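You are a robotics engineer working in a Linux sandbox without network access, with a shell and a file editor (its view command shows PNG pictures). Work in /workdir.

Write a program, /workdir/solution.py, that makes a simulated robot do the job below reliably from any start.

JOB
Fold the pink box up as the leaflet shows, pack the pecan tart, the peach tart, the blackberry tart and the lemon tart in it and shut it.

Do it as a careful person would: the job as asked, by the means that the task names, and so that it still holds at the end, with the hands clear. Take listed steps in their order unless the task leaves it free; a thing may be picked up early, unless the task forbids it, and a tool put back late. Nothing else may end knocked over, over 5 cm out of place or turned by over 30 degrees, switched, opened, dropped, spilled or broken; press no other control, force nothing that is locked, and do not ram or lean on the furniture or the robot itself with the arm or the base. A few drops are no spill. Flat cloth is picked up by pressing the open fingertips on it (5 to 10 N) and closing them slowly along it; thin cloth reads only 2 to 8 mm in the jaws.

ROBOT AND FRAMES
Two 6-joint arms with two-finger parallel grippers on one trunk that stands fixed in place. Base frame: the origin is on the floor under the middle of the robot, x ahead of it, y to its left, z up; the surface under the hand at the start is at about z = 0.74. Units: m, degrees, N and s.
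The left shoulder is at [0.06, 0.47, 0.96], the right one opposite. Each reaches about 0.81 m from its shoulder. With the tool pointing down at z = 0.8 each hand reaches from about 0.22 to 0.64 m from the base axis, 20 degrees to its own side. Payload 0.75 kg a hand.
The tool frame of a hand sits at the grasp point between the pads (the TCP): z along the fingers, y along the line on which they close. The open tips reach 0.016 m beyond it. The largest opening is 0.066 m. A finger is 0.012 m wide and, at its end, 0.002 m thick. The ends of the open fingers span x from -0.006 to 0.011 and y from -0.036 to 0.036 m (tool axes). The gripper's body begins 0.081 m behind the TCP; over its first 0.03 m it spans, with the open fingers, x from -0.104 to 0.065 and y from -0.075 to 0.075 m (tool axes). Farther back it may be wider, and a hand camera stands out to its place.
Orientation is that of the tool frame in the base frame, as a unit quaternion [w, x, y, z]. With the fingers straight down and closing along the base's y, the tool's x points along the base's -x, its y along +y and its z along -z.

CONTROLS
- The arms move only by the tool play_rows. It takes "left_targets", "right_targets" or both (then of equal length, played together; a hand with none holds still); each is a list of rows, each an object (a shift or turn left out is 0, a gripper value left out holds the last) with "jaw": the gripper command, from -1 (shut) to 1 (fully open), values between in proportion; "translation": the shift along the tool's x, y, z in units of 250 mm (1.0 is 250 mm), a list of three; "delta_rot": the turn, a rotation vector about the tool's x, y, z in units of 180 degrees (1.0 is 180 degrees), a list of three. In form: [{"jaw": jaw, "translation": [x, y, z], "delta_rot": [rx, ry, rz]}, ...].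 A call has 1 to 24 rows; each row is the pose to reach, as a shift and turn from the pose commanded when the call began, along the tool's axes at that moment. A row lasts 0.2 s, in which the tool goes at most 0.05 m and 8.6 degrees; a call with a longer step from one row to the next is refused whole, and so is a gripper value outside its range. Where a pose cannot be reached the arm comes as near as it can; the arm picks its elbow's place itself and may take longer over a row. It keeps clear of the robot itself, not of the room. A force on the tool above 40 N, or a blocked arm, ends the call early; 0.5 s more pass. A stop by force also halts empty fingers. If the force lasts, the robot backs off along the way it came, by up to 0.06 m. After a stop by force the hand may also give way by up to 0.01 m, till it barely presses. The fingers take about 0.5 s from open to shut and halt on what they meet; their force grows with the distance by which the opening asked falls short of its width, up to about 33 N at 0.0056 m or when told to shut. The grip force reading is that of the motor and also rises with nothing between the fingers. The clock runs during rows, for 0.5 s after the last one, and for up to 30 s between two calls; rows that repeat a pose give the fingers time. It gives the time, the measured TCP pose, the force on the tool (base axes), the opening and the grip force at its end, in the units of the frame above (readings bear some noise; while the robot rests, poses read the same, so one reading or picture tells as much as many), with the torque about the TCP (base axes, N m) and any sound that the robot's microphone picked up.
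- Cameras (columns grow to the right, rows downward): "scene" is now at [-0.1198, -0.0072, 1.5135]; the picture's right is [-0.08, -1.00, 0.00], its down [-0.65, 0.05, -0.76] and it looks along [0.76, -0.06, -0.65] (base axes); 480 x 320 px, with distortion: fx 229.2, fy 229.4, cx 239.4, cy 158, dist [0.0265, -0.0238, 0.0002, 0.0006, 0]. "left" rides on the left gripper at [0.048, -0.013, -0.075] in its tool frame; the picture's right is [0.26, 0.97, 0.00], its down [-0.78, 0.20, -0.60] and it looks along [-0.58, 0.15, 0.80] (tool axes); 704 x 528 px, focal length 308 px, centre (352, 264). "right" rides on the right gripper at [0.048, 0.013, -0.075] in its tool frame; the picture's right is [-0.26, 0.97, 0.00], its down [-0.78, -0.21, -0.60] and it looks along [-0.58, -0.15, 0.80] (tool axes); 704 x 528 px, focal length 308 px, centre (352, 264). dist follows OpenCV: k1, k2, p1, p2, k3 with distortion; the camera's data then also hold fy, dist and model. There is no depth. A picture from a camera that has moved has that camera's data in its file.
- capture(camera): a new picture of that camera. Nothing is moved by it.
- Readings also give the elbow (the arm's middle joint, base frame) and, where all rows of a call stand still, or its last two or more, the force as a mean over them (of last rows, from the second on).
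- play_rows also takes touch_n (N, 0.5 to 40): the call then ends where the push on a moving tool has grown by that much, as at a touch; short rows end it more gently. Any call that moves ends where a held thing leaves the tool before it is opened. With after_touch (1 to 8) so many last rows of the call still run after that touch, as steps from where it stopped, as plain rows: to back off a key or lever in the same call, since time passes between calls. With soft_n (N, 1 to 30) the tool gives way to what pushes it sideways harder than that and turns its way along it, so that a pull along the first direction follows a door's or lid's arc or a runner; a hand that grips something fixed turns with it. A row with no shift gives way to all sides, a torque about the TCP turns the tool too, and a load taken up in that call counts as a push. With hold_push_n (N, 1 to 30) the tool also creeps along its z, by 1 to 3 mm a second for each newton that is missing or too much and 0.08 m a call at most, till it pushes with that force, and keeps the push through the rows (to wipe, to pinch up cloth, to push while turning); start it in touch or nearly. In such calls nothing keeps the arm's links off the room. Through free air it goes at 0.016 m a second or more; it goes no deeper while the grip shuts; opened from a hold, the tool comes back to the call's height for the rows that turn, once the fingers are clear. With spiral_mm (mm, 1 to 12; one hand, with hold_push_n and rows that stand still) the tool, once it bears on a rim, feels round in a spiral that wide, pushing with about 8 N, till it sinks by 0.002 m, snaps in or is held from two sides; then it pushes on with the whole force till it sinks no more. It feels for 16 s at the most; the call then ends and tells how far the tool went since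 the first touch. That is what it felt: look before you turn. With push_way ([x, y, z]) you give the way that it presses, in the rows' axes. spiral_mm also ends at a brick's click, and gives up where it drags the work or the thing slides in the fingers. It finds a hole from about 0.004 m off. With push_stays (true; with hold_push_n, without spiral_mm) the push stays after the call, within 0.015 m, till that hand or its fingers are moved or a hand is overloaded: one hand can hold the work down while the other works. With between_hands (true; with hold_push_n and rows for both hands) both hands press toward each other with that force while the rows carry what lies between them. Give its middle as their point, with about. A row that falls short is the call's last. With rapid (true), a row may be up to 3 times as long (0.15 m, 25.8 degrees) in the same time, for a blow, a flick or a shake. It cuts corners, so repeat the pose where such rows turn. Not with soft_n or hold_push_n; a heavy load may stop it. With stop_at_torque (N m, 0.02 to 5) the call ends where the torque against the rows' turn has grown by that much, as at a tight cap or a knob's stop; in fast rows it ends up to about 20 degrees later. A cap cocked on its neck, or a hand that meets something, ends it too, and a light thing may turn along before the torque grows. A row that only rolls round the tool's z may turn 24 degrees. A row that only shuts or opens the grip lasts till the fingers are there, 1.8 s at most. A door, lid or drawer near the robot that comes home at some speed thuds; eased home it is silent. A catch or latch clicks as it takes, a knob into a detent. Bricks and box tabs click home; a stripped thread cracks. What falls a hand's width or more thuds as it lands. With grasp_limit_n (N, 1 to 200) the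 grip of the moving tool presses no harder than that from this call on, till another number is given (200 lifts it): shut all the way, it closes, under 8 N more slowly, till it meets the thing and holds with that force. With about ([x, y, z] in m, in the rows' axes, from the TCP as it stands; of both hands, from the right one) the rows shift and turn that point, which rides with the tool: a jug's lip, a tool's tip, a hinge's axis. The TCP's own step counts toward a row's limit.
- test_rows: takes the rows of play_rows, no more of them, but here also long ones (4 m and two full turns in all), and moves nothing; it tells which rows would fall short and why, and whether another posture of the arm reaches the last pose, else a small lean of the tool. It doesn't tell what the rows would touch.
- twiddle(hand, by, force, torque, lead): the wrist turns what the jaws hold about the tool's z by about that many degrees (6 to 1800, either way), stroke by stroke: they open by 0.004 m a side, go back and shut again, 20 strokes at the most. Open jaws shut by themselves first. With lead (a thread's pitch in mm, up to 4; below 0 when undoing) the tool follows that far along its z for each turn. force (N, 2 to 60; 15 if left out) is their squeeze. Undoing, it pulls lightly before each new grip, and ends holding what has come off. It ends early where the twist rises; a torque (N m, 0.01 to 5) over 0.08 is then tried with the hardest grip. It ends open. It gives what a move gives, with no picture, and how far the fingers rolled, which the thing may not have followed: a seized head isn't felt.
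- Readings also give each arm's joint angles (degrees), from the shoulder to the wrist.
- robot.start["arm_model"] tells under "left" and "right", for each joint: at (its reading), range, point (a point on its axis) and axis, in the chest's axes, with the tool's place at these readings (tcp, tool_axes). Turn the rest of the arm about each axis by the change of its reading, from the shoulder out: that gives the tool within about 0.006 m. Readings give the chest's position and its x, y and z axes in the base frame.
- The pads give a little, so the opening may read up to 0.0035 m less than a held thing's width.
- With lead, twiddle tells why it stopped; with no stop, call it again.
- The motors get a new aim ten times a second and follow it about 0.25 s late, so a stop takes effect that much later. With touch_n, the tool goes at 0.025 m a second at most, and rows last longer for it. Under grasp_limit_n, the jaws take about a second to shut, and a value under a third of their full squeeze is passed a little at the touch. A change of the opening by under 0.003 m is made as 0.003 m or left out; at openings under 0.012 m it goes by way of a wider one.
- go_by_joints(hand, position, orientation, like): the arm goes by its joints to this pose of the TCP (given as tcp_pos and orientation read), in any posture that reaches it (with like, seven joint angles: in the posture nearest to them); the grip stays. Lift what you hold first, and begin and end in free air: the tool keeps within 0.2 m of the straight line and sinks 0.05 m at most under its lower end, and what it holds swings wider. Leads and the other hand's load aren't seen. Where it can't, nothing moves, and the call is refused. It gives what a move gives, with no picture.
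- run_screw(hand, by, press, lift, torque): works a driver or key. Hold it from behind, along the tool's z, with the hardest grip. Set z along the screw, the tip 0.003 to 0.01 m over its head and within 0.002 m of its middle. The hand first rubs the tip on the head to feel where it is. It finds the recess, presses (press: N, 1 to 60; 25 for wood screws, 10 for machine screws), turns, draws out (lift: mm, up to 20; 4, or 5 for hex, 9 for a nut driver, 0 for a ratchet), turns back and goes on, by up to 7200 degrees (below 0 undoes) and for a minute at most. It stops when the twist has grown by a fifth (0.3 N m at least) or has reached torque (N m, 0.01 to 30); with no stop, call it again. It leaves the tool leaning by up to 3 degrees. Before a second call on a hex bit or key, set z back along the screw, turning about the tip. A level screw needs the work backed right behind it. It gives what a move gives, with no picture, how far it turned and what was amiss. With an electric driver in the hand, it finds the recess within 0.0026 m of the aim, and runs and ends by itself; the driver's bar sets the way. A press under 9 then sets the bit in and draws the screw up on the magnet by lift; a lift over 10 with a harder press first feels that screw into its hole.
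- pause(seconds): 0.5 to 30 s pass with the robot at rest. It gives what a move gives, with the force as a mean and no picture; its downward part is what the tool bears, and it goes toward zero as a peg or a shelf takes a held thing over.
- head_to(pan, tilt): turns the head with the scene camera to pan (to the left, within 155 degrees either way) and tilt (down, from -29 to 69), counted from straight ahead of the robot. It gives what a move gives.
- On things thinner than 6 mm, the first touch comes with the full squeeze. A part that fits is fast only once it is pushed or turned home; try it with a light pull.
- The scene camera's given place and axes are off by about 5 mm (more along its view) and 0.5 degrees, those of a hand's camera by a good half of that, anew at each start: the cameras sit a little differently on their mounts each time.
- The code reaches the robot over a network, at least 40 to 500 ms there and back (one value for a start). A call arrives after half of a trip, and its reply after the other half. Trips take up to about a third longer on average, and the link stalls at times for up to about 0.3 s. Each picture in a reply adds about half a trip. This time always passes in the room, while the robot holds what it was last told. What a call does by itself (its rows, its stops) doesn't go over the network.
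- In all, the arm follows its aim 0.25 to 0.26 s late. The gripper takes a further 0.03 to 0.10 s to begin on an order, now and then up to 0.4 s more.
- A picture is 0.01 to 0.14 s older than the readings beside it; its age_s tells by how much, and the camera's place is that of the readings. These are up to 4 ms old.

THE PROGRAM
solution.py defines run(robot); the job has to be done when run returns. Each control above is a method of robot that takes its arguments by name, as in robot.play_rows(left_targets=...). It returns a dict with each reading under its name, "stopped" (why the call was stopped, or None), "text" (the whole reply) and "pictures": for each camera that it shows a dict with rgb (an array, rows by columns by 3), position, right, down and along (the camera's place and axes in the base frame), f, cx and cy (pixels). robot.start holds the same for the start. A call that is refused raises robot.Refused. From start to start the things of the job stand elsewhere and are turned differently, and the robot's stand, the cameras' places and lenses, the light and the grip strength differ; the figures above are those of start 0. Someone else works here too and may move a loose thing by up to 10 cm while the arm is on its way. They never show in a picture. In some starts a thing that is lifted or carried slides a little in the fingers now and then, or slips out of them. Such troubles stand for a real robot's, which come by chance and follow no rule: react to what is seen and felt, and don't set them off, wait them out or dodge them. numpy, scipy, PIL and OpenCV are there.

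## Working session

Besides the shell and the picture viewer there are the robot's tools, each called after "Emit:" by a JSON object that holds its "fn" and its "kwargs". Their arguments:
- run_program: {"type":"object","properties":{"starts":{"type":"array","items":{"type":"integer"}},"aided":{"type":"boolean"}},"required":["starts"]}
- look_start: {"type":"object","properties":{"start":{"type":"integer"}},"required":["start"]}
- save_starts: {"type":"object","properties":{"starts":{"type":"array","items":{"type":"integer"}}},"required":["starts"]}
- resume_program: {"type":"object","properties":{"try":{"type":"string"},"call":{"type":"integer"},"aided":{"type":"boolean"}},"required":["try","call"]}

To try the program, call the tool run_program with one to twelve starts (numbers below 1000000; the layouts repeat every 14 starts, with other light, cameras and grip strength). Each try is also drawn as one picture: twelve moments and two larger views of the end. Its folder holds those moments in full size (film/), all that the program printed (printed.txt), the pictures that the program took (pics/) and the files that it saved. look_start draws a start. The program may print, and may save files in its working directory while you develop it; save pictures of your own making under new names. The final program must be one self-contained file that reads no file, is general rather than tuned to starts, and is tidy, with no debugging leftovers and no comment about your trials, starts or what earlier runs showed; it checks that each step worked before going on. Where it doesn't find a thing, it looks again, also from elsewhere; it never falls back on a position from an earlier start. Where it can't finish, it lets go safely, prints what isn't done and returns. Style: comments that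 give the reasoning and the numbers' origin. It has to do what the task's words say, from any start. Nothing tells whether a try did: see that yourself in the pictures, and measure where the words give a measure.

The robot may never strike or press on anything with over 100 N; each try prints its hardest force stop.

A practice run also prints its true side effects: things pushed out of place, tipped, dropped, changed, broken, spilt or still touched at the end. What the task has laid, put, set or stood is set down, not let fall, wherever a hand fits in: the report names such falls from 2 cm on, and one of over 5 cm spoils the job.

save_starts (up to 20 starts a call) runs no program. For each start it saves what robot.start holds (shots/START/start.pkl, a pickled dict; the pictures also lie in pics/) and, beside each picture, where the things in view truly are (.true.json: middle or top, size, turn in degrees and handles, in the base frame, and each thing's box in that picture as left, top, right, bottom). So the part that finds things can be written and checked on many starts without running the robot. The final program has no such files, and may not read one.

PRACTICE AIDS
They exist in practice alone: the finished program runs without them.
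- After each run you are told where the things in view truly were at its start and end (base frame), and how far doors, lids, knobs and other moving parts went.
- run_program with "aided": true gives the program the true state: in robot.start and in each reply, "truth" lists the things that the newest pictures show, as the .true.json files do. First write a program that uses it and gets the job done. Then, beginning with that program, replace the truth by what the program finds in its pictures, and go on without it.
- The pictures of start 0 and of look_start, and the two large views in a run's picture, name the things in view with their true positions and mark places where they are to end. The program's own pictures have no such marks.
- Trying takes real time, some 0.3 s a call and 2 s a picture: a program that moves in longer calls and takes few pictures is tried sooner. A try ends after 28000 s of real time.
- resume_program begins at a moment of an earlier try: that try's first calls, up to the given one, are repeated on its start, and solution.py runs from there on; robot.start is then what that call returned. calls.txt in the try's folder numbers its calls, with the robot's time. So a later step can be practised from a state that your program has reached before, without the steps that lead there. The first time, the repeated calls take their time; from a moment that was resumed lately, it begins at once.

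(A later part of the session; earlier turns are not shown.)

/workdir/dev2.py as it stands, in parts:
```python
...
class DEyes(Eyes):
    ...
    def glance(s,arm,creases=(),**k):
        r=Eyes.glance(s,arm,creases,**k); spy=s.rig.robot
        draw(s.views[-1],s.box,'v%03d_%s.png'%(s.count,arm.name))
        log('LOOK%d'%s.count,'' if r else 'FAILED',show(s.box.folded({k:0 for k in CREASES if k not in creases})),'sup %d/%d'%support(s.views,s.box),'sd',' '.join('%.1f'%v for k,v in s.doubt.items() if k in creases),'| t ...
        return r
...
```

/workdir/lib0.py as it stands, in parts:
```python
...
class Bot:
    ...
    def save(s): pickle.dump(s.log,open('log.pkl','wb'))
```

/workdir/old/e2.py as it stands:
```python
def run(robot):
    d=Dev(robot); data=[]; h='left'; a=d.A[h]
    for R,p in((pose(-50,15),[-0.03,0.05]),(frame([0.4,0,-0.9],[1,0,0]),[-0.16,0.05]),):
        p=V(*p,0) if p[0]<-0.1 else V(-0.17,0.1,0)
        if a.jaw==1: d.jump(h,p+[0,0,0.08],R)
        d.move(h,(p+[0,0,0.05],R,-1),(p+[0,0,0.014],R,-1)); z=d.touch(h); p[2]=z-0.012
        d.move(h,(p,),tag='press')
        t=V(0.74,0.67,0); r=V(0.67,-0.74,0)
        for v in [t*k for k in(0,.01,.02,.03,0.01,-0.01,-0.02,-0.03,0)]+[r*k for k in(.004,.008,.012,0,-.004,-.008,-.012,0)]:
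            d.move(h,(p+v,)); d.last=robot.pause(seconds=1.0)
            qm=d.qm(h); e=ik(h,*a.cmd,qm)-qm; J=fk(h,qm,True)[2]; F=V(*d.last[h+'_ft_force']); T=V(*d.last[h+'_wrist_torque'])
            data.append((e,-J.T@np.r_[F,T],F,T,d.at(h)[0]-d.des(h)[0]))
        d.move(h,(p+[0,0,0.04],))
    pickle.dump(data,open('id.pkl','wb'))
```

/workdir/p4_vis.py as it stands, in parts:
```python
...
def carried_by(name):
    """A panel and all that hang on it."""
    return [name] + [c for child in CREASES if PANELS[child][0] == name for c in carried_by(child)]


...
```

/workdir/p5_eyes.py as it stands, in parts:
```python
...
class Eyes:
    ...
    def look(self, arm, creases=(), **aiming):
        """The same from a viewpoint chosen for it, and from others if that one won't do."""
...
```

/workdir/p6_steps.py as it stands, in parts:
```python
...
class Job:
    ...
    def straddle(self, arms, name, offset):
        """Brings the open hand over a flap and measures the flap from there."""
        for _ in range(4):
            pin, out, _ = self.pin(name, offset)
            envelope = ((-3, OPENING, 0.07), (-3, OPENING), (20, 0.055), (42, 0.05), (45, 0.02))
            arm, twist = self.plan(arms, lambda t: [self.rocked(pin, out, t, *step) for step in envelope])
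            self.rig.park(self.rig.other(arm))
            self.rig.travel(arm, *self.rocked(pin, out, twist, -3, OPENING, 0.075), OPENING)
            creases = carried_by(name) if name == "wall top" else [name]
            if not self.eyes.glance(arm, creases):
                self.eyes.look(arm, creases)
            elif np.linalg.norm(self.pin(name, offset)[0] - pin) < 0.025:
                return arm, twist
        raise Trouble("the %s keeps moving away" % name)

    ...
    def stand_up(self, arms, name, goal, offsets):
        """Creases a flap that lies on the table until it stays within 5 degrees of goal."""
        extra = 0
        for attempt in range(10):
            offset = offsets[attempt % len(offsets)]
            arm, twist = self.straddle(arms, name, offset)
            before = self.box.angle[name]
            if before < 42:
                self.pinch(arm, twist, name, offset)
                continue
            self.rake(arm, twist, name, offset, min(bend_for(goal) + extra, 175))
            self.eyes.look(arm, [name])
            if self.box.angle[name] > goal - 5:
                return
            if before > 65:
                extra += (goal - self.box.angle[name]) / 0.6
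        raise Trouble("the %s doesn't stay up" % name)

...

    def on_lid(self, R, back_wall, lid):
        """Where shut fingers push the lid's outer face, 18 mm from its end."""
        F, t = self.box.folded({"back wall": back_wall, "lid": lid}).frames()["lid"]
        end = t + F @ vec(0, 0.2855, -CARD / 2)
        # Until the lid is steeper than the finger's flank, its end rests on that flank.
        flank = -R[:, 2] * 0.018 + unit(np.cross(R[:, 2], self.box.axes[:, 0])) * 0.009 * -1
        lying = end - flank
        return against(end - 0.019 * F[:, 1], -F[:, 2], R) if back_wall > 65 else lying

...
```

```bash
cd /workdir && cat dev2.py dbgv.py e2.py mk.sh lg.sh off.py
```

```text
_F=open("log.txt","a")
def log(*a): _F.write(" ".join(str(x) for x in a)+"\n"); _F.flush()
JL=False
class Spy:
    def __init__(s,robot): s._r=robot; s.start=robot.start; s.Refused=robot.Refused; s.n=0; s.tb=truth_box(robot.start.get('truth')); s.T={}; s.live=None; s.take(robot.start)
    def take(s,r):
        s.live=r.get('truth'); s.tb=truth_box(s.live,s.tb)
        for t in s.live or []: s.T[t['name']]=t
        if r.get('stopped'): log('   STOP',s.n,r['stopped'][:260])
        if 'text' in r:
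            for l in r['text'].split('\n'):
                if l and not l.startswith(('left','right','time','chest','head')) and any(w in l for w in('sound','click','thud','hear')): log('   TEXT',s.n,l[:150])
    def __getattr__(s,k):
        f=getattr(s._r,k)
        def g(**kw):
            s.n+=1; r=f(**kw); s.take(r); return r
        return g
class DEyes(Eyes):
    count=0
    def snap(s,arm):
        v=Eyes.snap(s,arm); s.count+=1; spy=s.rig.robot
        pickle.dump(dict(rgb=v.rgb,hand=arm.name,t=v.t,R=v.R,focal=v.focal,centre=v.centre,slack=v.slack,exp=s.box.__dict__,truth=spy.tb and spy.tb.__dict__,T=spy.live),open('v%03d.pkl'%s.count,'wb')); return v
    def glance(s,arm,creases=(),**k):
        r=Eyes.glance(s,arm,creases,**k); spy=s.rig.robot
        draw(s.views[-1],s.box,'v%03d_%s.png'%(s.count,arm.name))
        log('LOOK%d'%s.count,'' if r else 'FAILED',show(s.box.folded({k:0 for k in CREASES if k not in creases})),'sup %d/%d'%support(s.views,s.box),'sd',' '.join('%.1f'%v for k,v in s.doubt.items() if k in creases),'| true',show(spy.tb.folded({k:0 for k in CREASES if k not in creases})) if spy.tb else '')
        return r
class DJob(Job):
    def __init__(s,robot):
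        s.rig=Rig(Spy(robot)); s.eyes=DEyes(s.rig); s.left,s.right=s.rig.arms
    def note(s,tag,arm=None):
        spy=s.rig.robot; o=''
        if arm:
            p,R=s.rig.where(arm); o='%s e%s F%s w%.1f'%(arm.name[0].upper(),np.round(s.box.axes.T@(p-arm.pose()[0])*1000,1),np.round(s.rig.reply[arm.name+'_ft_force']).astype(int),s.rig.gap(arm)*1000)
        if arm and JL: o+=' dq%s way%s'%(np.degrees(s.rig.read_joints(arm)+arm.zero-arm.q).round(2),arm.way.round().astype(int))
        live=[t['name'] for t in spy.live or []]; tb=spy.tb
        if tb is not None:
            tb=tb.folded({k:0 for k,v in TN.items() if 'pink box '+v not in live}); pb=spy.T.get('pink box',{})
            o+=' '+show(tb)+(' TILT%s z%s'%(pb.get('tilt'),pb['centre'][2]) if pb.get('tilt') else '')
        log('#%d'%spy.n,tag,o)
    def scene(s,tag):
        r=s.rig.robot.capture(camera='scene'); Image.fromarray(r['pictures']['scene']['rgb']).save('c%03d_%s.png'%(s.rig.robot.n,tag))
    def shot(s,arm,tag):
        r=s.rig.robot.capture(camera=arm.name); Image.fromarray(r['pictures'][arm.name]['rgb']).save('c%03d_%s_%s.png'%(s.rig.robot.n,tag,arm.name))
    def ck(s,tag):
        st=dict(n=s.rig.robot.n,count=s.eyes.count,arms=[a.__dict__ for a in s.rig.arms],box=s.box.__dict__,mount=[s.eyes.mount[a] for a in s.rig.arms],slack=[s.eyes.slack[a] for a in s.rig.arms],tb=s.rig.robot.tb and s.rig.robot.tb.__dict__,T=s.rig.robot.T,start=s.start0,extra=getattr(s,'extra',{}))
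        pickle.dump(st,open('ck_%s.pkl'%tag,'wb')); log('CK',tag,'call',s.rig.robot.n,'t',s.rig.reply['time'])
def mkbox(d):
    b=Box(0,0,0); b.__dict__.update(d); return b
def begin(robot,ck=None):
    if robot.start['time']<1:
        j=DJob(robot); j.start0={k:v for k,v in robot.start.items()}; return j,False
    st=pickle.load(open('/workdir/runs/'+ck,'rb'))
    class R0: start=st['start']; Refused=robot.Refused
    j=DJob(R0); j.start0=st['start']; spy=j.rig.robot; spy._r=robot; spy.n=st['n']; spy.T=st['T']; spy.tb=st['tb'] and mkbox(st['tb']); j.eyes.count=st['count']; j.extra=st['extra']
    if 'left_tcp_pos' in robot.start: j.rig.reply=robot.start
    for a,d,m,sl in zip(j.rig.arms,st['arms'],st['mount'],st['slack']): a.adrift=False; a.__dict__.update(d); j.eyes.mount[a]=m; j.eyes.slack[a]=sl
    j.eyes.box=mkbox(st['box']); return j,True
def run(robot):
    import traceback
    try: main(robot)
    except Exception: log(traceback.format_exc()[-900:])
import pickle, json
from PIL import Image
np.set_printoptions(suppress=True,precision=4,linewidth=160)
TN={'side-':'left side','side+':'right side','front ear-':'left front ear','front ear+':'right front ear','back ear-':'left back ear','back ear+':'right back ear','front wall':'front wall','wall top':'wall top','inner wall':'inner wall','back wall':'back wall','lid':'lid','wing-':'left lid wing','wing+':'right lid wing','flap':'lid flap'}
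SHORT={'side-':'S-','side+':'S+','front ear-':'FE-','front ear+':'FE+','back ear-':'BE-','back ear+':'BE+','front wall':'FW','wall top':'WT','inner wall':'IW','back wall':'BW','lid':'LID','wing-':'W-','wing+':'W+','flap':'FL'}
def truth_box(T,old=None):
    T={t['name']:t for t in T or []}; b=old.copy() if old else None
    if 'pink box' in T:
        t=T['pink box']; n=Box(t['centre'][0],t['centre'][1],t['yaw']); b=n if b is None else n.folded(b.angle)
    if b is None: return None
    for k,v in TN.items():
        if 'pink box '+v in T: b.angle[k]=T['pink box '+v]['now']
    return b
def show(b): return '(%.1f %.1f %.1f) '%(b.x*1000,b.y*1000,b.yaw)+' '.join('%s=%.0f'%(SHORT[k],v) for k,v in b.angle.items() if abs(v)>0.9)
def draw(view,box,path=None,scale=1):
    o=Outline(view,box).search(2); im=cv2.resize(np.ascontiguousarray(view.rgb),None,fx=scale,fy=scale)
    for p,c,w in zip(o.pixels,o.clarity,o.weight): cv2.circle(im,(int((p[0]+.5)*scale),int((p[1]+.5)*scale)),1 if scale==1 else 2,((0,255,0) if w==1 else (0,255,255)) if c>0.5 else (0,0,255),-1)
    if path: Image.fromarray(im).save(path)
    return im
def mkbox(d):
    b=Box(0,0,0); b.__dict__.update(d); return b
def main(robot):
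    j,done=begin(robot,'054_start8/ck_fl.pkl'); rig,eyes=j.rig,j.eyes; L,R=rig.arms
    j.stand_up([L],'flap',99,[0.0]); j.stand_up([L],'wing+',92,[0.0]); j.stand_up([L],'wing-',92,[0.0])
    j.carry(0.43,0.04,0); eyes.look(L,['wing+','wing-','flap']); j.ck('ready')
    box=j.box; back=box.axes@Y; across=box.axes@X
    rig.park(L)
    j.hold_side(R,'side-',-Y,90)
    rig.move(R,Way(push=0*Z)); p0,R0=R.pose(); pivot=box.point(0,-0.083,0); T=turn(across,8)
    rig.move(R,Way(pivot+T@(p0-pivot),T@R0),Way(),turn_step=2); j.note('tilted',R); j.scene('tilt')
    def tip(Rm,bw,lid):
        F,t=box.folded({'back wall':bw,'lid':lid}).frames()['lid']; end=t+F@vec(0,0.2855,-CARD/2)
        if bw>65: return against(end-0.019*F[:,1],-F[:,2],Rm)
        n=unit(np.cross(Rm[:,2],across)); n*=np.sign(n[2])
        return end+0.018*Rm[:,2]-0.0095*n
    stages=[(b,0) for b in (5,10,20,30,40,50,60,70,80,90)]+[(90,a) for a in (10,20,30,40,50,60,70,80,90)]
    opts=[]
    for lean,roll in product((42,38,34),(0,90,180,270)):
        Rm=leaning(back,lean,roll); poses=[(tip(Rm,*s),Rm) for s in stages]
        opts.append((42-lean,L,poses,Rm))
    Rm=rig.choose(opts)
    first=tip(Rm,5,0); rig.travel(L,first+0.03*back+0.03*Z,Rm,0)
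    rig.move(L,Way(first+0.025*back),Way(first,push=-1*back),Way(),step=0.005); j.note('under',L)
    rig.move(R,Way(p0,R0),Way(push=-10*Z),turn_step=2); j.note('down',L)
    for grp in (stages[1:4],stages[4:8],stages[8:11],stages[11:13],stages[13:14],stages[14:15]):
        rig.move(L,*[Way(tip(Rm,*s)) for s in grp],step=0.008); j.note(str(grp[-1]),L)
    j.scene('e40'); j.let_go(R); j.note('R off',L); j.ck('e40')
    rig.move(L,*[Way(tip(Rm,90,a)) for a in (60,70)],step=0.006); j.note('70',L)
    opts=[]
    for lean,roll in product((45,40,35),(0,90,180,270)):
        Rg=leaning(-back,lean,roll); poses=[(against(box.point(0,y,z),-back,Rg),Rg) for y,z in ((-0.11,0.09),(-0.067,0.074))]
        opts.append((45-lean,R,poses,poses))
    g=rig.choose(opts,L.outline(L.q))
    rig.travel(R,*g[0],0); rig.move(R,Way(*g[1]),Way(),step=0.006); j.note('guide',R); j.scene('guide')
    rig.move(L,*[Way(tip(Rm,90,a)) for a in (75,80)],Way(),step=0.004); j.note('80',L)
    rig.move(R,Way(*g[0])); j.note('guide off',L)
    rig.move(L,*[Way(tip(Rm,90,a)) for a in (85,90)],Way(push=-5*Z-back),Way(),Way(),step=0.004); j.note('shut',L); j.scene('shut'); j.ck('shut')
    rig.move(L,Way(push=0*Z),Way(tip(Rm,90,90)+0.01*Z),Way()); j.note('lift10',L)
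    rig.move(L,Way(tip(Rm,90,90)+0.12*Z),Way()); j.note('lift',L); rig.park(L); rig.park(R); j.note('end'); j.scene('end')
cat p1_core.py p3_box.py p4_vis.py p4b_scene.py p5_eyes.py p6_steps.py dbgv.py dev2.py $1 > solution.py; python3 -m py_compile solution.py
d=$(ls -d runs/*_start* | tail -1); [ -n "$3" ] && d=runs/$3
cut -c1-220 $d/log.txt | sed -E "s/${2:-ZZZZ}//g" | head -${1:-60}
import pickle
exec(''.join(open('/workdir/'+f).read() for f in('p1_core.py','p3_box.py','p4_vis.py','p4b_scene.py','p5_eyes.py','p6_steps.py','dbgv.py')))
def load(ck):
    st=pickle.load(open('/workdir/runs/'+ck,'rb'))
    class R0: start=st['start']
    j=Job(R0)
    for a,d,m,sl in zip(j.rig.arms,st['arms'],st['mount'],st['slack']): a.__dict__.update(d); j.eyes.mount[a]=m; j.eyes.slack[a]=sl
    j.eyes.box=mkbox(st['box']); return j
def why(rig,arm,p,R,other=None):
    q=arm.ik(p,R)
    if q is None: return 'unreachable'
    read=q-arm.zero; pts=arm.outline(q)
    d=dict(plate=np.maximum(pts[:,0]-0.19,pts[:,2]-0.86).min()*1e3,far=rig.far_limit(pts).min()*1e3,table=(pts[:len(HAND_BODY),2].min()-TABLE)*1e3,
      other=(np.linalg.norm(pts[:,None]-other.outline(other.q)[None],axis=2).min()-0.05)*1e3 if other else 999,lo=np.degrees((read-Q_LOW).min()),sh=3*np.degrees(Q_HIGH-read)[1],hi=np.degrees((Q_HIGH-read).min()),wr=np.degrees(read[4]-.2),el=np.degrees(read[2]-.45))
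    k=min(d,key=d.get); return '%s %.0f q%s'%(k,d[k],np.degrees(read).round().astype(int))
```

```bash
cd /workdir && cat p4_vis.py p4b_scene.py
```

```text
# ---------------------------------------------------------------- pictures

# Where the open fingers stand in the left camera's picture; the right one's is its mirror image.
FINGER_PIXELS = [[(0, 150), (255, 150), (262, 205), (150, 400), (110, 528), (0, 528)],
                 [(435, 205), (470, 205), (704, 335), (704, 528), (440, 528), (425, 260)]]


class View:
    """A picture with its camera's place (t) and axes (R) in the base frame."""

    def __init__(self, picture, hand=None):
        self.rgb = picture["rgb"]
        self.focal = vec(picture["f"], picture.get("fy", picture["f"]))
        self.centre = vec(picture["cx"], picture["cy"])
        self.dist = np.array(picture["dist"], float) if "dist" in picture else None
        u, _, v = np.linalg.svd(np.stack([picture["right"], picture["down"], picture["along"]], 1))
        self.R, self.t = u @ v, np.array(picture["position"], float)
        self.slack = vec(0.008, 0.008, 0.008, 0.012, 0.012, 0.012)   # doubt about t (m) and R (rad)
        self.smooth = cv2.GaussianBlur(self.rgb.astype("f4"), (0, 0), 0.7)
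        red, green, blue = np.moveaxis(np.log(self.smooth + 12), 2, 0)
        # Differences of logarithms don't change with the light: about 0.15 on the card and 0 on
        # wood, paper and the card's grey cut edge.
        self.pink = (red + blue) / 2 - green
        self.light = np.log(self.smooth @ vec(0.4, 0.1, 0.5).astype("f4") + 25)
        self.clear = np.ones(self.rgb.shape[:2], "u1")
        if hand:
            cv2.fillPoly(self.clear, [np.array(p, "i4") for p in FINGER_PIXELS], 0)
            self.clear = np.ascontiguousarray(self.clear[:, ::-1] if hand == "right" else self.clear)

    def project(self, points, shift=np.zeros(6)):
        """Pixel coordinates (array indices) and depth, with the camera moved by shift."""
        c = (points - self.t - shift[:3]) @ (rot(shift[3:]) @ self.R)
        xy = c[:, :2] / np.maximum(c[:, 2:], 1e-3)
        if self.dist is not None:
            r2 = np.minimum((xy ** 2).sum(1, keepdims=True), 2)
            xy = xy * (1 + self.dist[0] * r2 + self.dist[1] * r2 ** 2)
        return xy * self.focal + self.centre - 0.5, c[:, 2]

    def placed(self, t, R):
        twin = copy.copy(self)
        twin.t, twin.R = t, R
        return twin

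    def shifted(self, shift):
        return self.placed(self.t + shift[:3], rot(shift[3:]) @ self.R)

    def sample(self, layer, pixels):
        return map_coordinates(layer, [pixels[..., 1], pixels[..., 0]], order=1, mode="nearest")

    def shows(self, pixels, depth):
        height, width = self.clear.shape
        inside = (depth > 0.03) & (pixels > 4).all(1) & (pixels < [width - 5, height - 5]).all(1)
        index = np.where(inside[:, None], pixels, 0).astype(int)
        return inside & (self.clear[index[:, 1], index[:, 0]] > 0)


def _edge_samples():
    """Points every 4 mm round all panels: panel, place, way along, and the crease there, if any."""
    rows = []
    creases = {name: PANELS[name][1][:2] for name in CREASES}
    for index, (name, (_, outline)) in enumerate(PANELS.items()):
        own = [c for c in CREASES if name in (c, PANELS[c][0])]
        for a, b in zip(outline, np.roll(outline, -1, 0)):
            count = int(np.linalg.norm(b - a) / 0.004)
            for p in a + (b - a) * (np.arange(count)[:, None] + 0.5) / max(count, 1):
                crease = -1
                for c in own:
                    start, end = creases[c]
                    f = np.clip((p - start) @ (end - start) / ((end - start) @ (end - start)), 0, 1)
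                    if np.linalg.norm(start + f * (end - start) - p) < 0.001:
                        crease = CREASES.index(c)
                rows.append([index, crease, *p, 0, *unit(b - a), 0])
    rows = np.array(rows)
    return rows[:, 0].astype(int), rows[:, 1].astype(int), rows[:, 2:5], rows[:, 5:8]


EDGE_PANEL, EDGE_CREASE, EDGE_PLACE, EDGE_ALONG = _edge_samples()
HULLS = [cv2.convexHull(outline.astype("f4"))[:, 0].astype(float) for _, outline in PANELS.values()]


def panel_frames(box):
    frames = box.frames()
    return np.array([frames[name][0] for name in PANELS]), np.array([frames[name][1] for name in PANELS])


def hidden(points, eye, Rs, ts, own=-1):
    """Which points lie behind a panel other than their own."""
    covered = np.zeros(len(points), bool)
    for index, hull in enumerate(HULLS):
        a, b = (points - ts[index]) @ Rs[index], (eye - ts[index]) @ Rs[index]
        top = np.sign(b[2]) * CARD / 2
        crosses = (own != index) & ((a[:, 2] - top) * np.sign(b[2]) < -0.0008)
        if crosses.any():
            a = a[crosses]
            hit = (a + (b - a) * ((top - a[:, 2]) / (b[2] - a[:, 2] + 1e-12))[:, None])[:, None, :2] - hull
            side = np.roll(hull, -1, 0) - hull
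            inside = (side[:, 0] * hit[..., 1] - side[:, 1] * hit[..., 0]) / np.linalg.norm(side, axis=1)
            covered[crosses] |= inside.min(1) > -0.0005
    return covered


class Outline:
    """The edges of the box's faces that a view should show, and where the picture has them."""

    def __init__(self, view, box, panels=None):
        self.view = view
        Rs, ts = panel_frames(box)
        fold = np.r_[[box.angle[name] for name in CREASES], 0][EDGE_CREASE]
        keep = (EDGE_CREASE < 0) | (fold > 40)          # a crease shows only once it is well folded
        if panels is not None:
            keep &= np.isin(EDGE_PANEL, [list(PANELS).index(name) for name in panels])
        panel, along, fold = EDGE_PANEL[keep], EDGE_ALONG[keep], fold[keep]
        R, t = Rs[panel], ts[panel]
        outward = np.cross(along, Z)
        sight = view.t - np.einsum("nij,nj->ni", R, EDGE_PLACE[keep]) - t
        facing = (sight * R[:, :, 2]).sum(1) / np.linalg.norm(sight, axis=1)
        face = np.sign(facing)[:, None]
        # At a crease the inner faces meet short of it, and the outer ones go round it.
        mitre = np.minimum(np.tan(np.radians(fold / 2)), np.where(facing > 0, 3, 0.5))[:, None]
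        place = EDGE_PLACE[keep] + CARD / 2 * face * (Z - mitre * outward)
        points = np.einsum("nij,nj->ni", R, place) + t
        pixels, depth = view.project(points)
        tangent = view.project(points + 1e-4 * np.einsum("nij,nj->ni", R, along))[0] - pixels
        across = view.project(points + 1e-4 * np.einsum("nij,nj->ni", R, outward))[0] - pixels
        normal = tangent[:, ::-1] * [1, -1] / (np.linalg.norm(tangent, axis=1, keepdims=True) + 1e-12)
        normal *= np.sign((normal * across).sum(1))[:, None]
        # Inside a fold there is no edge to see, and a face seen edge-on is too narrow.
        seen = view.shows(pixels, depth) & (abs(facing) > 0.15) & ((fold == 0) | (facing < 0))
        seen[seen] = ~hidden(points[seen], view.t, Rs, ts, panel[seen])
        self.panel, self.place, self.pixels, self.normal = panel[seen], place[seen], pixels[seen], normal[seen]
        # A crease is rounded, and a face that hangs over lies in deep shade.
        self.weight = (np.where(fold == 0, 1.0, 0.3) * np.where(face[:, 0] * R[:, 2, 2] < -0.1, 0.3, 1))[seen]

    def search(self, reach):
        """Within reach pixels across each edge: where the pink face ends, and how clearly (0 to 1)."""
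        view = self.view
        stride = 0.5 if reach < 10 else 1.0
        offsets = np.arange(-reach - 3, reach + 3.01, stride)
        line = self.pixels[:, None] + self.normal[:, None] * offsets[:, None]
        pink, light = view.sample(view.pink, line), view.sample(view.light, line)
        one, n = int(1 / stride), len(offsets) - int(6 / stride)
        pink, light = ([layer[:, k * one:k * one + n] for k in range(7)] for layer in (pink, light))
        inner = (pink[0] + pink[1]) / 2
        fade = (pink[1] + pink[2] - pink[4] - pink[5]) / 2
        step = light[2] - light[4]
        strength = np.maximum(fade, 0) / 0.12 + np.minimum(abs(step), 1.2) / 0.5
        # The face must be pink and lit; black beyond it is a finger, not the card's end.
        strength *= np.clip((inner - 0.03) / 0.04, 0, 1) * (light[1] > np.log(58))
        strength *= np.where((light[6] < np.log(52)) & (light[1] > np.log(100)), 0.2, 1)
        offsets = offsets[3 * one:3 * one + n]
        best = np.clip((strength * np.exp(-0.5 * (offsets / (0.9 * reach)) ** 2)).argmax(1), 1, n - 2)
        a, b, c = (strength[np.arange(len(best)), best + k] for k in (-1, 0, 1))
        found = offsets[best] + stride * np.clip(0.5 * (a - c) / np.minimum(a - 2 * b + c, -1e-6), -1, 1)
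        self.target = self.pixels + self.normal * found[:, None]
        self.clarity = np.clip((b - 0.2) / 0.5, 0, 1) * (b >= np.maximum(a, c) * 0.9)
        return self

    def misfit(self, frames, shift):
        Rs, ts = frames
        points = np.einsum("nij,nj->ni", Rs[self.panel], self.place) + ts[self.panel]
        return ((self.view.project(points, shift)[0] - self.target) * self.normal).sum(1)


def support(views, box, panels=None, reach=2.0):
    """How many of the edge points that should show are found, and how many should show."""
    outlines = [Outline(view, box, panels).search(reach) for view in views]
    return sum(o.clarity @ o.weight for o in outlines), sum(o.weight.sum() for o in outlines)


def borne_out(views, box, panels, least):
    found, due = support(views, box, panels)
    return found > max(least, 0.6 * due)


def changed(box, changes):
    """The box with x, y, yaw and crease angles changed by the given amounts."""
    moved = box.copy(**{k: getattr(box, k) + v for k, v in changes.items() if k not in CREASES})
    return moved.folded({k: box.angle[k] + v for k, v in changes.items() if k in CREASES})


def linearise(outlines, box, doubt):
    """The misfits, and how they change per spread of each unknown: the box's, then the cameras'."""
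    def misfits(frames, shifts):
        return np.concatenate([o.misfit(frames, s) for o, s in zip(outlines, shifts)])

    frames, still = panel_frames(box), np.zeros((len(outlines), 6))
    slack = np.concatenate([o.view.slack for o in outlines])
    misfit = misfits(frames, still)
    columns = [misfits(panel_frames(changed(box, {k: 1e-3 * v})), still) for k, v in doubt.items()]
    columns += [misfits(frames, d.reshape(-1, 6)) for d in 1e-3 * np.diag(slack)]
    return misfit, (np.array(columns) - misfit).T / 1e-3


def refine(views, box, doubt, reaches=(12, 8, 5, 3, 2, 2), panels=None):
    """Fits the box, and small shifts of the cameras, to the edges.

    doubt gives the prior spread of what may change: "x" and "y" in m, "yaw" and creases in
    degrees. Returns the box, the shifted views and the spread that is left.
    """
    count = len(doubt)
    spread = np.r_[list(doubt.values()), np.concatenate([view.slack for view in views])]

    def state(x):
        shifts = (x * spread)[count:].reshape(-1, 6)
        return changed(box, dict(zip(doubt, x * spread))), [v.shifted(s) for v, s in zip(views, shifts)]

    x = np.zeros(len(spread))
    for reach in reaches:
        current, shifted = state(x)
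        outlines = [Outline(view, current, panels).search(reach) for view in shifted]
        trust = np.concatenate([o.clarity * o.weight for o in outlines])
        misfit, J = linearise(outlines, current, doubt)
        scale, change = max(0.8, 0.3 * reach), np.zeros_like(x)
        for wide in (2, 2, 1, 1, 1, 1):
            # Neighbouring points err together, so each counts as a third of a measurement.
            w = trust / (1 + ((misfit + J @ change) / (wide * scale)) ** 2) ** 2 / scale ** 2 / 3
            A = J.T @ (J * w[:, None]) + np.eye(len(x))
            change = -np.linalg.solve(A, J.T @ (w * misfit) + x)
        x = x + change
    return (*state(x), dict(zip(doubt, np.sqrt(np.diag(np.linalg.inv(A))) * spread)))


def promise(view, box, doubt):
    """How much a picture from this view would tell about the unknowns (log of the gain)."""
    outline = Outline(view, box)
    outline.target = outline.pixels
    _, J = linearise([outline], box, doubt)
    A = J.T @ (J * outline.weight[:, None]) / 3 + np.eye(J.shape[1])
    return -0.5 * np.log(np.diag(np.linalg.inv(A))[:len(doubt)]).sum()


def carried_by(name):
    """A panel and all that hang on it."""
    return [name] + [c for child in CREASES if PANELS[child][0] == name for c in carried_by(child)]


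def merit(views, box, panels=None, reach=2.0):
    """Edges found count for a guess, and edges missed count half as much against it."""
    found, due = support(views, box, panels, reach)
    return found - 0.35 * due


def scan(views, box, name):
    """The crease's angles that the edges bear out best."""
    angles = np.arange(-15, 170, 3.0)
    score = np.array([merit(views, box.folded({name: a}), carried_by(name), 5.0) for a in angles])
    peaks = [k for k in np.argsort(-score) if score[k] >= score[max(k - 2, 0):k + 3].max()]
    return angles[peaks[:2]]


POSE_DOUBT = {"x": 0.01, "y": 0.01, "yaw": 3.0}


def measure(views, box, creases):
    """Fits the box's place and the named creases, which may be far from what was expected."""
    loose = [panel for name in creases for panel in carried_by(name)]
    # Any flap that stands up may have been nudged by a few degrees.
    raised = {name: 4.0 for name in CREASES if box.middle(name)[2] > TABLE + CARD}
    doubt = {**POSE_DOUBT, **raised, **dict.fromkeys(creases, 10.0)}
    fits = [refine(views, box, doubt, (25, 16, 10, 6, 4, 3, 2, 2))]
    placed, shifted, _ = refine(views, box, POSE_DOUBT, (35, 25, 16, 10, 6, 4),
                                [panel for panel in PANELS if panel not in loose])
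    fits.append(refine(views, placed, doubt, (8, 5, 3, 2, 2)))
    for name in creases:
        best = max(fits, key=lambda fit: merit(fit[1], fit[0]))[0]
        start = placed.folded(best.angle)
        fits += [refine(views, start.folded({name: angle}), doubt, (8, 5, 3, 2, 2))
                 for angle in scan(shifted, start, name)]
    return max(fits, key=lambda fit: merit(fit[1], fit[0]))


# ---------------------------------------------------------------- calibration

# Outline points of the two open fingertips in the left camera's picture, and the tips' corners.
TIP_PIXELS = {-1: [(190, 173.5), (249.2, 170.2), (248.4, 199.6), (198.3, 289.5)],
              1: [(500, 245.3), (452.2, 219.1), (439.8, 242.7), (448.5, 289.5)]}
TIP_CORNERS = np.array([TIP + (x * 0.00515, side * OPENING / 2, 0) for side in (-1, 1) for x in (1, -1)])


def tip_corners(view, hand):
    """The four corners of the dark fingertips in a picture, each where two fitted lines cross."""
    value = view.smooth.max(2)
    shifts = np.mgrid[-30:31, -30:31].reshape(2, -1).T
    corners = []
    for side in (-1, 1):
        shape = np.array(TIP_PIXELS[side if hand == "left" else -side]) - 0.5
        if hand == "right":
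            shape[:, 0] = view.rgb.shape[1] - 1 - shape[:, 0]
        points = np.array([np.linspace(a + 0.12 * (b - a), b - 0.12 * (b - a), 20)
                           for a, b in zip(shape, shape[1:])])
        normals = np.array([unit((b - a)[::-1] * [1, -1]) for a, b in zip(shape, shape[1:])])[:, None]
        normals *= np.sign((normals * (points[:, :1] - shape.mean(0))).sum(2, keepdims=True))
        tries = points + shifts[:, None, None]
        contrast = np.log((view.sample(value, tries + 2.5 * normals) + 8)
                          / (view.sample(value, tries - 2.5 * normals) + 8))
        points = points + shifts[np.minimum(contrast, 0.6).sum((1, 2)).argmax()]
        offsets = np.arange(-5, 5.01, 0.25)
        rise = np.diff(view.sample(value, points[:, :, None] + normals[:, :, None] * offsets[:, None]))
        rise = np.maximum(rise, 0) ** 3 + 1e-9
        points = points + normals * ((rise * (offsets[:-1] + 0.125)).sum(2) / rise.sum(2))[..., None]
        fits = [cv2.fitLine(p.astype("f4"), cv2.DIST_WELSCH, 0.5, 0.01, 0.01).ravel().astype(float)
                for p in points]
        lines = [np.cross([x, y, 1], [x + dx, y + dy, 1]) for dx, dy, x, y in fits]
        corners += [c[:2] / c[2] for c in (np.cross(lines[0], lines[1]), np.cross(lines[1], lines[2]))]
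    return np.array(corners)


# ---------------------------------------------------------------- the table from above

CELL = 0.004
GRID_CORNER, GRID_SHAPE = vec(-0.1, -0.8), (300, 400)
STENCIL = 100                                  # cells from a stencil's middle to its border
LEAFLET_HALF = 0.19                            # half the leaflet's width, as seen from above


def grid_cells():
    return np.indices(GRID_SHAPE).reshape(2, -1).T * CELL + GRID_CORNER


def from_above(view, layer, height):
    """A picture's layer laid out on a level plane over the table: rows along x, columns along y."""
    cells = grid_cells()
    pixels, _ = view.project(np.c_[cells, np.full(len(cells), TABLE + height)])
    return view.sample(layer, pixels).reshape(GRID_SHAPE)


def stencil(shapes):
    """Paints (outline, value) pairs in their order; outlines are in m from the stencil's middle."""
    image = np.zeros((2 * STENCIL + 1,) * 2, "u1")
    for outline, value in shapes:
        cv2.fillPoly(image, [((outline[:, 1::-1] / CELL + STENCIL) * 16).astype("i4")], value, shift=4)
    return image


def rim(image, cells):
    """A band round all that is painted."""
    return (cv2.dilate(image, cv2.getStructuringElement(cv2.MORPH_ELLIPSE, (2 * cells + 1,) * 2)) > 0) & (image == 0)


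def rectangle(x0, x1, y0, y1, yaw):
    return np.array([(x0, y0, 0), (x1, y0, 0), (x1, y1, 0), (x0, y1, 0)]) @ turn(Z, yaw).T


def best_match(image, pattern, yaws, low, high):
    """Where between low and high the image is highest in pattern(yaw)[0] against pattern(yaw)[1].

    Returns the contrast, in units of the scatter within both regions, and x, y and yaw.
    """
    cells = grid_cells()
    allowed = ((cells > low) & (cells < high)).all(1)
    best = (-np.inf,)
    for yaw in yaws:
        means, scatter = [], 0.05 ** 2
        for region in pattern(yaw):
            kernel = region.astype("f4") / max(region.sum(), 1)
            means.append(cv2.filter2D(image, -1, kernel))
            scatter = scatter + cv2.filter2D(image ** 2, -1, kernel) - means[-1] ** 2
        score = np.where(allowed, ((means[0] - means[1]) / np.sqrt(scatter)).ravel(), -np.inf)
        best = max(best, (score.max(), *cells[score.argmax()], yaw))
    return best


def card_level(view):
    """Brightness in red and blue, in which card and paper outshine wood; shade counts as wood."""
    level = from_above(view, view.light, CARD)
    return np.maximum(level, np.percentile(level[110:170, 120:320], 35))


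def find_box(view, box, yaws):
    """The box's place in the scene picture, with its creases as given."""
    def pattern(yaw):
        shapes = []
        for name, (R, t) in box.copy(yaw=yaw).frames().items():
            corners = np.c_[PANELS[name][1], np.zeros(len(PANELS[name][1]))] @ R.T + t
            cast = view.t + (corners - view.t) * (view.t[2] - TABLE - CARD) / (view.t[2] - corners[:, 2:])
            # Only faces that look upward are sure to be bright.
            shapes.append((corners[:, 2].mean(), cast - box.point(0, 0, 0), 2 if abs(R[2, 2]) > 0.8 else 1))
        image = stencil(shape[1:] for shape in sorted(shapes, key=lambda shape: shape[0]))
        return image == 2, rim(image, 5)

    level = card_level(view)
    _, x, y, yaw = best_match(level, pattern, yaws, (0.2, -0.3), (0.65, 0.6))
    score, x, y, yaw = best_match(level, pattern, yaw + np.arange(-4, 4.1), (x - 0.03, y - 0.03), (x + 0.03, y + 0.03))
    return box.copy(x=x, y=y, yaw=wrap(yaw)), score


def find_leaflet(view, box):
    """The middle of the leaflet's foot, and the way it faces: a white sheet behind the flat blank."""
    def pattern(yaw):
        sheet = stencil([(rectangle(0, 0.2, -LEAFLET_HALF, LEAFLET_HALF, yaw), 1)])
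        front = stencil([(rectangle(-0.03, 0.06, -0.25, 0.25, yaw), 1)]) > 0
        return front & (sheet > 0), front & rim(sheet, 6)

    level = card_level(view)
    blank = stencil([(np.c_[outline, np.zeros(len(outline))] @ box.axes.T, 1) for _, outline in PANELS.values()])
    rows, columns = np.nonzero(cv2.dilate(blank, np.ones((5, 5), "u1")))
    row, column = np.round((vec(box.x, box.y) - GRID_CORNER) / CELL).astype(int) - STENCIL
    level[rows + row, columns + column] = level.min()
    score, x, y, yaw = best_match(level, pattern, range(-30, 31, 3), (0.45, -0.3), (0.85, 0.5))
    return vec(x, y, TABLE), turn(Z, yaw), score


def find_tray(view):
    """Roughly where the tarts are: four warm spots, 82 by 90 mm apart, on a grey sheet on warm wood."""
    def places(yaw):
        return rectangle(-0.041, 0.041, -0.045, 0.045, yaw)

    def pattern(yaw):
        image = stencil([(rectangle(-0.085, 0.085, -0.095, 0.095, yaw), 1)]
                        + [(place + radius * CIRCLE, value) for radius, value in ((0.036, 2), (0.024, 3))
                           for place in places(yaw)])
        return (image == 3) | rim(image, 3), image == 1

    warmth = np.log((view.smooth[..., 0] + 12) / (view.smooth[..., 2] + 12))
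    score, x, y, yaw = best_match(from_above(view, warmth, 0.015), pattern, range(0, 180, 6), (0.25, -0.6), (0.8, 0.1))
    return places(yaw) + vec(x, y, TABLE), score


CIRCLE = np.array([turn(Z, angle) @ X for angle in range(0, 360, 10)])
```

View /workdir/start0/pics/000_scene.png

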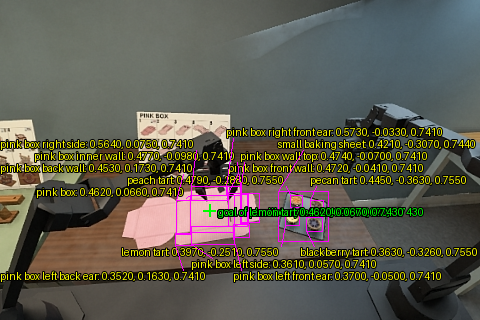

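```bash
cd /workdir && python3 - <<'E'
s=open('p6_steps.py').read()
s=s.replace('''        """Brings the open hand over a flap and measures the flap from there."""
        for _ in range(4):
''','''        """Brings the open hand over a flap and measures the flap from there."""
        creases = carried_by(name) if name == "wall top" else [name]
        for _ in range(4):
''')
s=s.replace('''            creases = carried_by(name) if name == "wall top" else [name]
            if not self.eyes.glance(arm, creases):
                self.eyes.look(arm, creases)
''','''            if not self.eyes.glance(arm, creases):
                # A flap that stands upright shows edge-on from here, so it is measured from aside.
                self.eyes.look(arm, creases)
                creases = []
''')
s=s.replace("for attempt in range(10):","for attempt in range(14):")
s=s[:s.index("    def on_lid")]+s[s.index("    def note"):]
open('p6_steps.py','w').write(s)
s=open('e2.py').read()
s=s.replace("'flap',99","'flap',92")
open('e2.py','w').write(s)
E
sh mk.sh e2.py
```

```text
(no output)
```

Emit:
{"fn": "resume_program", "kwargs": {"try": "054_start8", "call": 436, "aided": true}}

```text
start 8: the program ran to its end; ended at 1097 s after 81 calls; force stops 0; side effects: none; picture: runs/056_start8/film.png
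truly, at the start (base frame, m): pink box middle [0.445, 0.049, 0.741], turned 1.0 degrees; pecan tart middle [0.453, -0.267, 0.755], turned -179.0 degrees; pink box inside top [0.445, 0.051, 0.743], turned 1.0 degrees; peach tart middle [0.371, -0.269, 0.755], turned -142.0 degrees; blackberry tart middle [0.455, -0.357, 0.755], turned -105.0 degrees; lemon tart middle [0.373, -0.359, 0.755], turned -68.0 degrees; small baking sheet middle [0.413, -0.313, 0.744], turned -179.0 degrees; pink box left side middle [0.343, 0.048, 0.741], turned to -0.0 degrees (shut 90.0, open 0.0); pink box left front ear middle [0.344, -0.059, 0.741], turned to -0.0 degrees (shut 90.0, open 0.0); pink box left back ear middle [0.342, 0.155, 0.741], turned to 0.0 degrees (shut 90.0, open 0.0); pink box front wall middle [0.446, -0.058, 0.741], turned to -0.0 degrees (shut 90.0, open 0.0); pink box wall top middle [0.446, -0.087, 0.741], turned to -0.0 degrees (shut 90.0, open 0.0); pink box inner wall middle [0.446, -0.115, 0.741], turned to 0.0 degrees (shut 90.0, open 0.0); pink box back wall middle [0.444, 0.157, 0.741], turned to -0.0 degrees (shut 90.0, open 0.0); pink box left lid wing middle [0.351, 0.261, 0.741], turned to 0.0 degrees (shut 90.0, open 0.0); pink box right side middle [0.547, 0.05, 0.741], turned to -0.0 degrees (shut 90.0, open 0.0)
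truly, at the end (base frame, m): pink box middle [0.432, 0.035, 0.741], turned 0.0 degrees; pecan tart middle [0.453, -0.267, 0.755], turned -179.0 degrees; pink box inside top [0.432, 0.037, 0.743], turned 0.0 degrees; peach tart middle [0.371, -0.269, 0.755], turned -142.0 degrees; blackberry tart middle [0.455, -0.357, 0.755], turned -105.0 degrees; lemon tart middle [0.373, -0.359, 0.755], turned -68.0 degrees; pink box lid flap middle [0.434, 0.31, 0.805], turned to 88.1 degrees (shut 90.0, open 0.0); pink box left lid wing middle [0.362, 0.24, 0.784], turned to 91.8 degrees (shut 90.0, open 0.0); small baking sheet middle [0.413, -0.313, 0.744], turned -179.0 degrees; pink box lid middle [0.433, 0.242, 0.764], turned to 14.1 degrees (shut 90.0, open 0.0); pink box right lid wing middle [0.505, 0.239, 0.784], turned to 91.0 degrees (shut 90.0, open 0.0); pink box left back ear middle [0.384, 0.118, 0.767], turned to 81.6 degrees (shut 90.0, open 0.0); pink box back wall middle [0.433, 0.143, 0.742], turned to 1.8 degrees (shut 90.0, open 0.0); pink box right back ear middle [0.481, 0.116, 0.768], turned to 84.4 degrees (shut 90.0, open 0.0)
truly, parts that move: pink box left side turns from 90 (shut) to 0 (open) degrees: -0 at the start, -0 to 91.4 on the way, 89.6 at the end; pink box left front ear turns from 90 (shut) to 0 (open) degrees: -0 at the start, -0 to 89.6 on the way, 89.6 at the end; pink box left back ear turns from 90 (shut) to 0 (open) degrees: 0 at the start, 0 to 81.6 on the way, 81.6 at the end; pink box front wall turns from 90 (shut) to 0 (open) degrees: -0 at the start, -0 to 89.5 on the way, 89.5 at the end; pink box wall top turns from 90 (shut) to 0 (open) degrees: -0 at the start, -0 to 79.7 on the way, 79.7 at the end; pink box inner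 wall turns from 90 (shut) to 0 (open) degrees: 0 at the start, 0 to 99.4 on the way, 99.3 at the end; pink box back wall turns from 90 (shut) to 0 (open) degrees: -0 at the start, -1.6 to 1.8 on the way, 1.8 at the end; pink box left lid wing turns from 90 (shut) to 0 (open) degrees: 0 at the start, 0 to 156.5 on the way, 91.8 at the end
```

```bash
cd /workdir && sh lg.sh 70 ' (S[-+]|FE[-+]|FW|WT|IW)=[0-9]+'; ls runs/056_start8
```

```text
LOOK56  (412.7 3.5 4.9) FL=64 sup 66/67 sd 0.7 | true (414.0 0.0 5.0) FL=63
#442 most 163 inset 42 L e[-0.4  3.5  0.5] F[-6  9 24] w19.9 (414.0 0.0 5.0) BE+=84 W+=69 W-=86 FL=155
LOOK57  (414.9 1.5 5.3) FL=88 sup 161/170 sd 0.5 | true (414.0 -3.0 5.0) FL=88
LOOK58  (414.3 0.3 4.9) W+=70 sup 157/172 sd 0.5 | true (414.0 -3.0 5.0) W+=69
#452 most 163 inset 46 L e[1.2 1.6 0.7] F[1 1 7] w22.2 (413.0 -2.0 5.0) BE+=84 BE-=81 W+=155 W-=86 FL=88
LOOK59  (410.9 0.9 4.9) W+=92 sup 236/249 sd 0.4 | true (411.0 -2.0 5.0) W+=91
LOOK60 FAILED (410.9 0.8 4.8) W-=85 sup 205/232 sd 10.0 | true (411.0 -2.0 5.0) W-=86
LOOK61  (410.3 1.6 5.0) W-=86 sup 210/231 sd 0.4 | true (411.0 -2.0 5.0) W-=86
LOOK62  (411.1 0.7 5.0)  sup 189/216 sd  | true (411.0 -2.0 5.0) 
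#466 most 163 inset 46 L e[-3.1  0.2  0.3] F[ 0 -1 13] w21.5 (412.0 -3.0 5.0) BE+=84 BE-=81 W+=91 W-=156 FL=88
LOOK63 FAILED (415.2 1.3 5.0) W-=92 sup 198/246 sd 0.4 | true (416.0 -3.0 5.0) W-=92
LOOK64  (415.6 0.1 5.4) W-=92 sup 204/214 sd 0.4 | true (416.0 -3.0 5.0) W-=92
#477 grip L e[ 1.9 -1.2 -1. ] F[-5  7  2] w2.0 (416.0 -2.0 5.0) BE+=84 BE-=81 W-=92 TILT4 z0.747
#478 carried L e[ 1.4 -1.1 -0.3] F[  7 -11  -4] w2.0 (431.0 38.0 0.0) BE+=84 BE-=81 W-=92 TILT4 z0.747
LOOK65  (430.4 40.8 -0.0) sup 165/185 sd 0.4 0.4 | true (431.0 38.0 0.0)
LOOK66  (430.7 41.8 0.2) W+=91 W-=92 FL=89 sup 180/205 sd 0.5 0.3 0.5 | true (431.0 38.0 0.0) W+=91 W-=92 FL=88
CK ready call 483 t 1023.9
#488 grip R e[0.9 2.3 0.3] F[-1 -2  3] w2.0 (432.0 38.0 0.0) BE+=84 BE-=81 W-=92
#491 tilted R e[-0.9 -0.1  0. ] F[ 5  6 -5] w2.0 (431.0 34.0 0.0) BE+=84 BE-=81 BW=-2 FL=88 TILT8 z0.753
#494 under L e[ 0.9 -3.9  2.5] F[2 0 3] w0.0 (432.0 33.0 -1.0) BE-=81 W+=91 W-=92 FL=88 TILT8 z0.754
#495 down L e[ 0.9 -3.8  2.4] F[1 1 3] w0.0 (432.0 33.0 -1.0) BE-=81 LID=2 W+=91 W-=92 FL=88
#496 (30, 0) L e[-0.4  1.8 -1.2] F[-1  2 -5] w0.0 (433.0 33.0 -1.0) BE-=81 LID=16 W+=91 W-=92 FL=88
#497 (70, 0) L e[-1.4 -3.3  1.6] F[-1  0 -4] w0.0 (433.0 34.0 -1.0) BE-=82 W+=91 W-=92 FL=88
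#498 (90, 10) L e[-3.9 -2.9 -0.8] F[-6  5  0] w0.0 (433.0 34.0 -1.0) BE+=84 BE-=82 BW=2 W-=92
#499 (90, 30) L e[-3.1 -3.4 -0.4] F[-6  5  1] w0.0 (433.0 34.0 -1.0) BE+=84 BE-=82 BW=2 W-=92
#500 (90, 40) L e[-3.6 -3.6  0.6] F[-7  6  1] w0.0 (433.0 34.0 -1.0) BE+=84 BE-=82 BW=2 W-=92
#501 (90, 50) L e[-2.8 -2.5 -0. ] F[-6  5  2] w0.0 (433.0 34.0 -1.0) BE+=84 BE-=82 BW=2 W-=92
#503 R off L e[-2.4 -3.   0.2] F[-5  5  1] w0.0 (432.0 35.0 0.0) BE+=84 BE-=82 BW=2 W-=92
CK e40 call 503 t 1066.3
#504 70 L e[-3.7 -2.6  0.4] F[-6  5  2] w0.0 (432.0 35.0 0.0) BE+=84 BE-=82 BW=2 LID=14
#507 guide R e[-1.5 -0.1 -0.7] F[-6 -6  3] w0.0 (432.0 35.0 0.0) BE+=84 BE-=82 BW=2 LID=14
#509 80 L e[-2.3 -1.9 -0.1] F[-6  6  3] w0.0 (432.0 35.0 0.0) BE+=84 BE-=82 BW=2 LID=14
#510 guide off L e[-2.1 -2.2 -0. ] F[-5  6  3] w0.0 (432.0 35.0 0.0) BE+=84 BE-=82 BW=2
#511 shut L e[-4.8  0.3 -9.8] F[-4  4  3] w0.0 (432.0 35.0 0.0) BE+=84 BE-=82 BW=2 LID=14
CK shut call 512 t 1084.9
#513 lift10 L e[-2.2 -2.6 -0.1] F[ 2 -2 -5] w0.0 (432.0 35.0 0.0) BE+=84 BE-=82 BW=2
#514 lift L e[-2.1 -2.2  0.1] F[ 1 -1 -5] w0.0 (432.0 35.0 0.0) BE+=84 BE-=82 BW=2
#516 end  (432.0 35.0 0.0) BE+=84 BE-=82 BW=2 LID=14 W+=91 W-=92 FL=88
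c492_tilt.png
c502_e40.png
c508_guide.png
c512_shut.png
c517_end.png
calls.txt
ck_e40.pkl
ck_ready.pkl
ck_shut.pkl
film
film.png
log.txt
pics
printed.txt
solution.py
v056.pkl
v056_left.png
v057.pkl
v057_left.png
v058.pkl
v058_left.png
v059.pkl
v059_left.png
v060.pkl
v060_left.png
v061.pkl
v061_left.png
v062.pkl
v062_left.png
v063.pkl
v063_left.png
v064.pkl
v064_left.png
v065.pkl
v065_left.png
v066.pkl
v066_left.png
```

```bash
cd /workdir && python3 - <<'E'
from PIL import Image
import glob
fs=['c492_tilt','c502_e40','c508_guide','c517_end']
W=Image.new('RGB',(1400,1000))
for i,f in enumerate(fs):
    im=Image.open('runs/056_start8/%s.png'%f).crop((110,100,355,275)).resize((700,500),Image.LANCZOS); W.paste(im,(i%2*700,i//2*500))
W.save('dbg/a.png')
E
ls runs/056_start8/film runs/056_start8/pics | head -40; grep -n -i "lid\|back wall" runs/056_start8/calls.txt | head -3
```

```text
runs/056_start8/film:
00_914s.png
01_962s.png
02_962s.png
03_1013s.png
04_1040s.png
05_1063s.png
06_1063s.png
07_1079s.png
08_1085s.png
09_1097s.png
10_1097s.png
11_1097s.png

runs/056_start8/pics:
499_left.json
499_left.png
501_left.json
501_left.png
509_left.json
509_left.png
511_left.json
511_left.png
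520_left.json
520_left.png
522_left.json
522_left.png
524_left.json
524_left.png
526_left.json
526_left.png
534_left.json
534_left.png
536_left.json
536_left.png
546_left.json
546_left.png
548_left.json
548_left.png
557_scene.json
```

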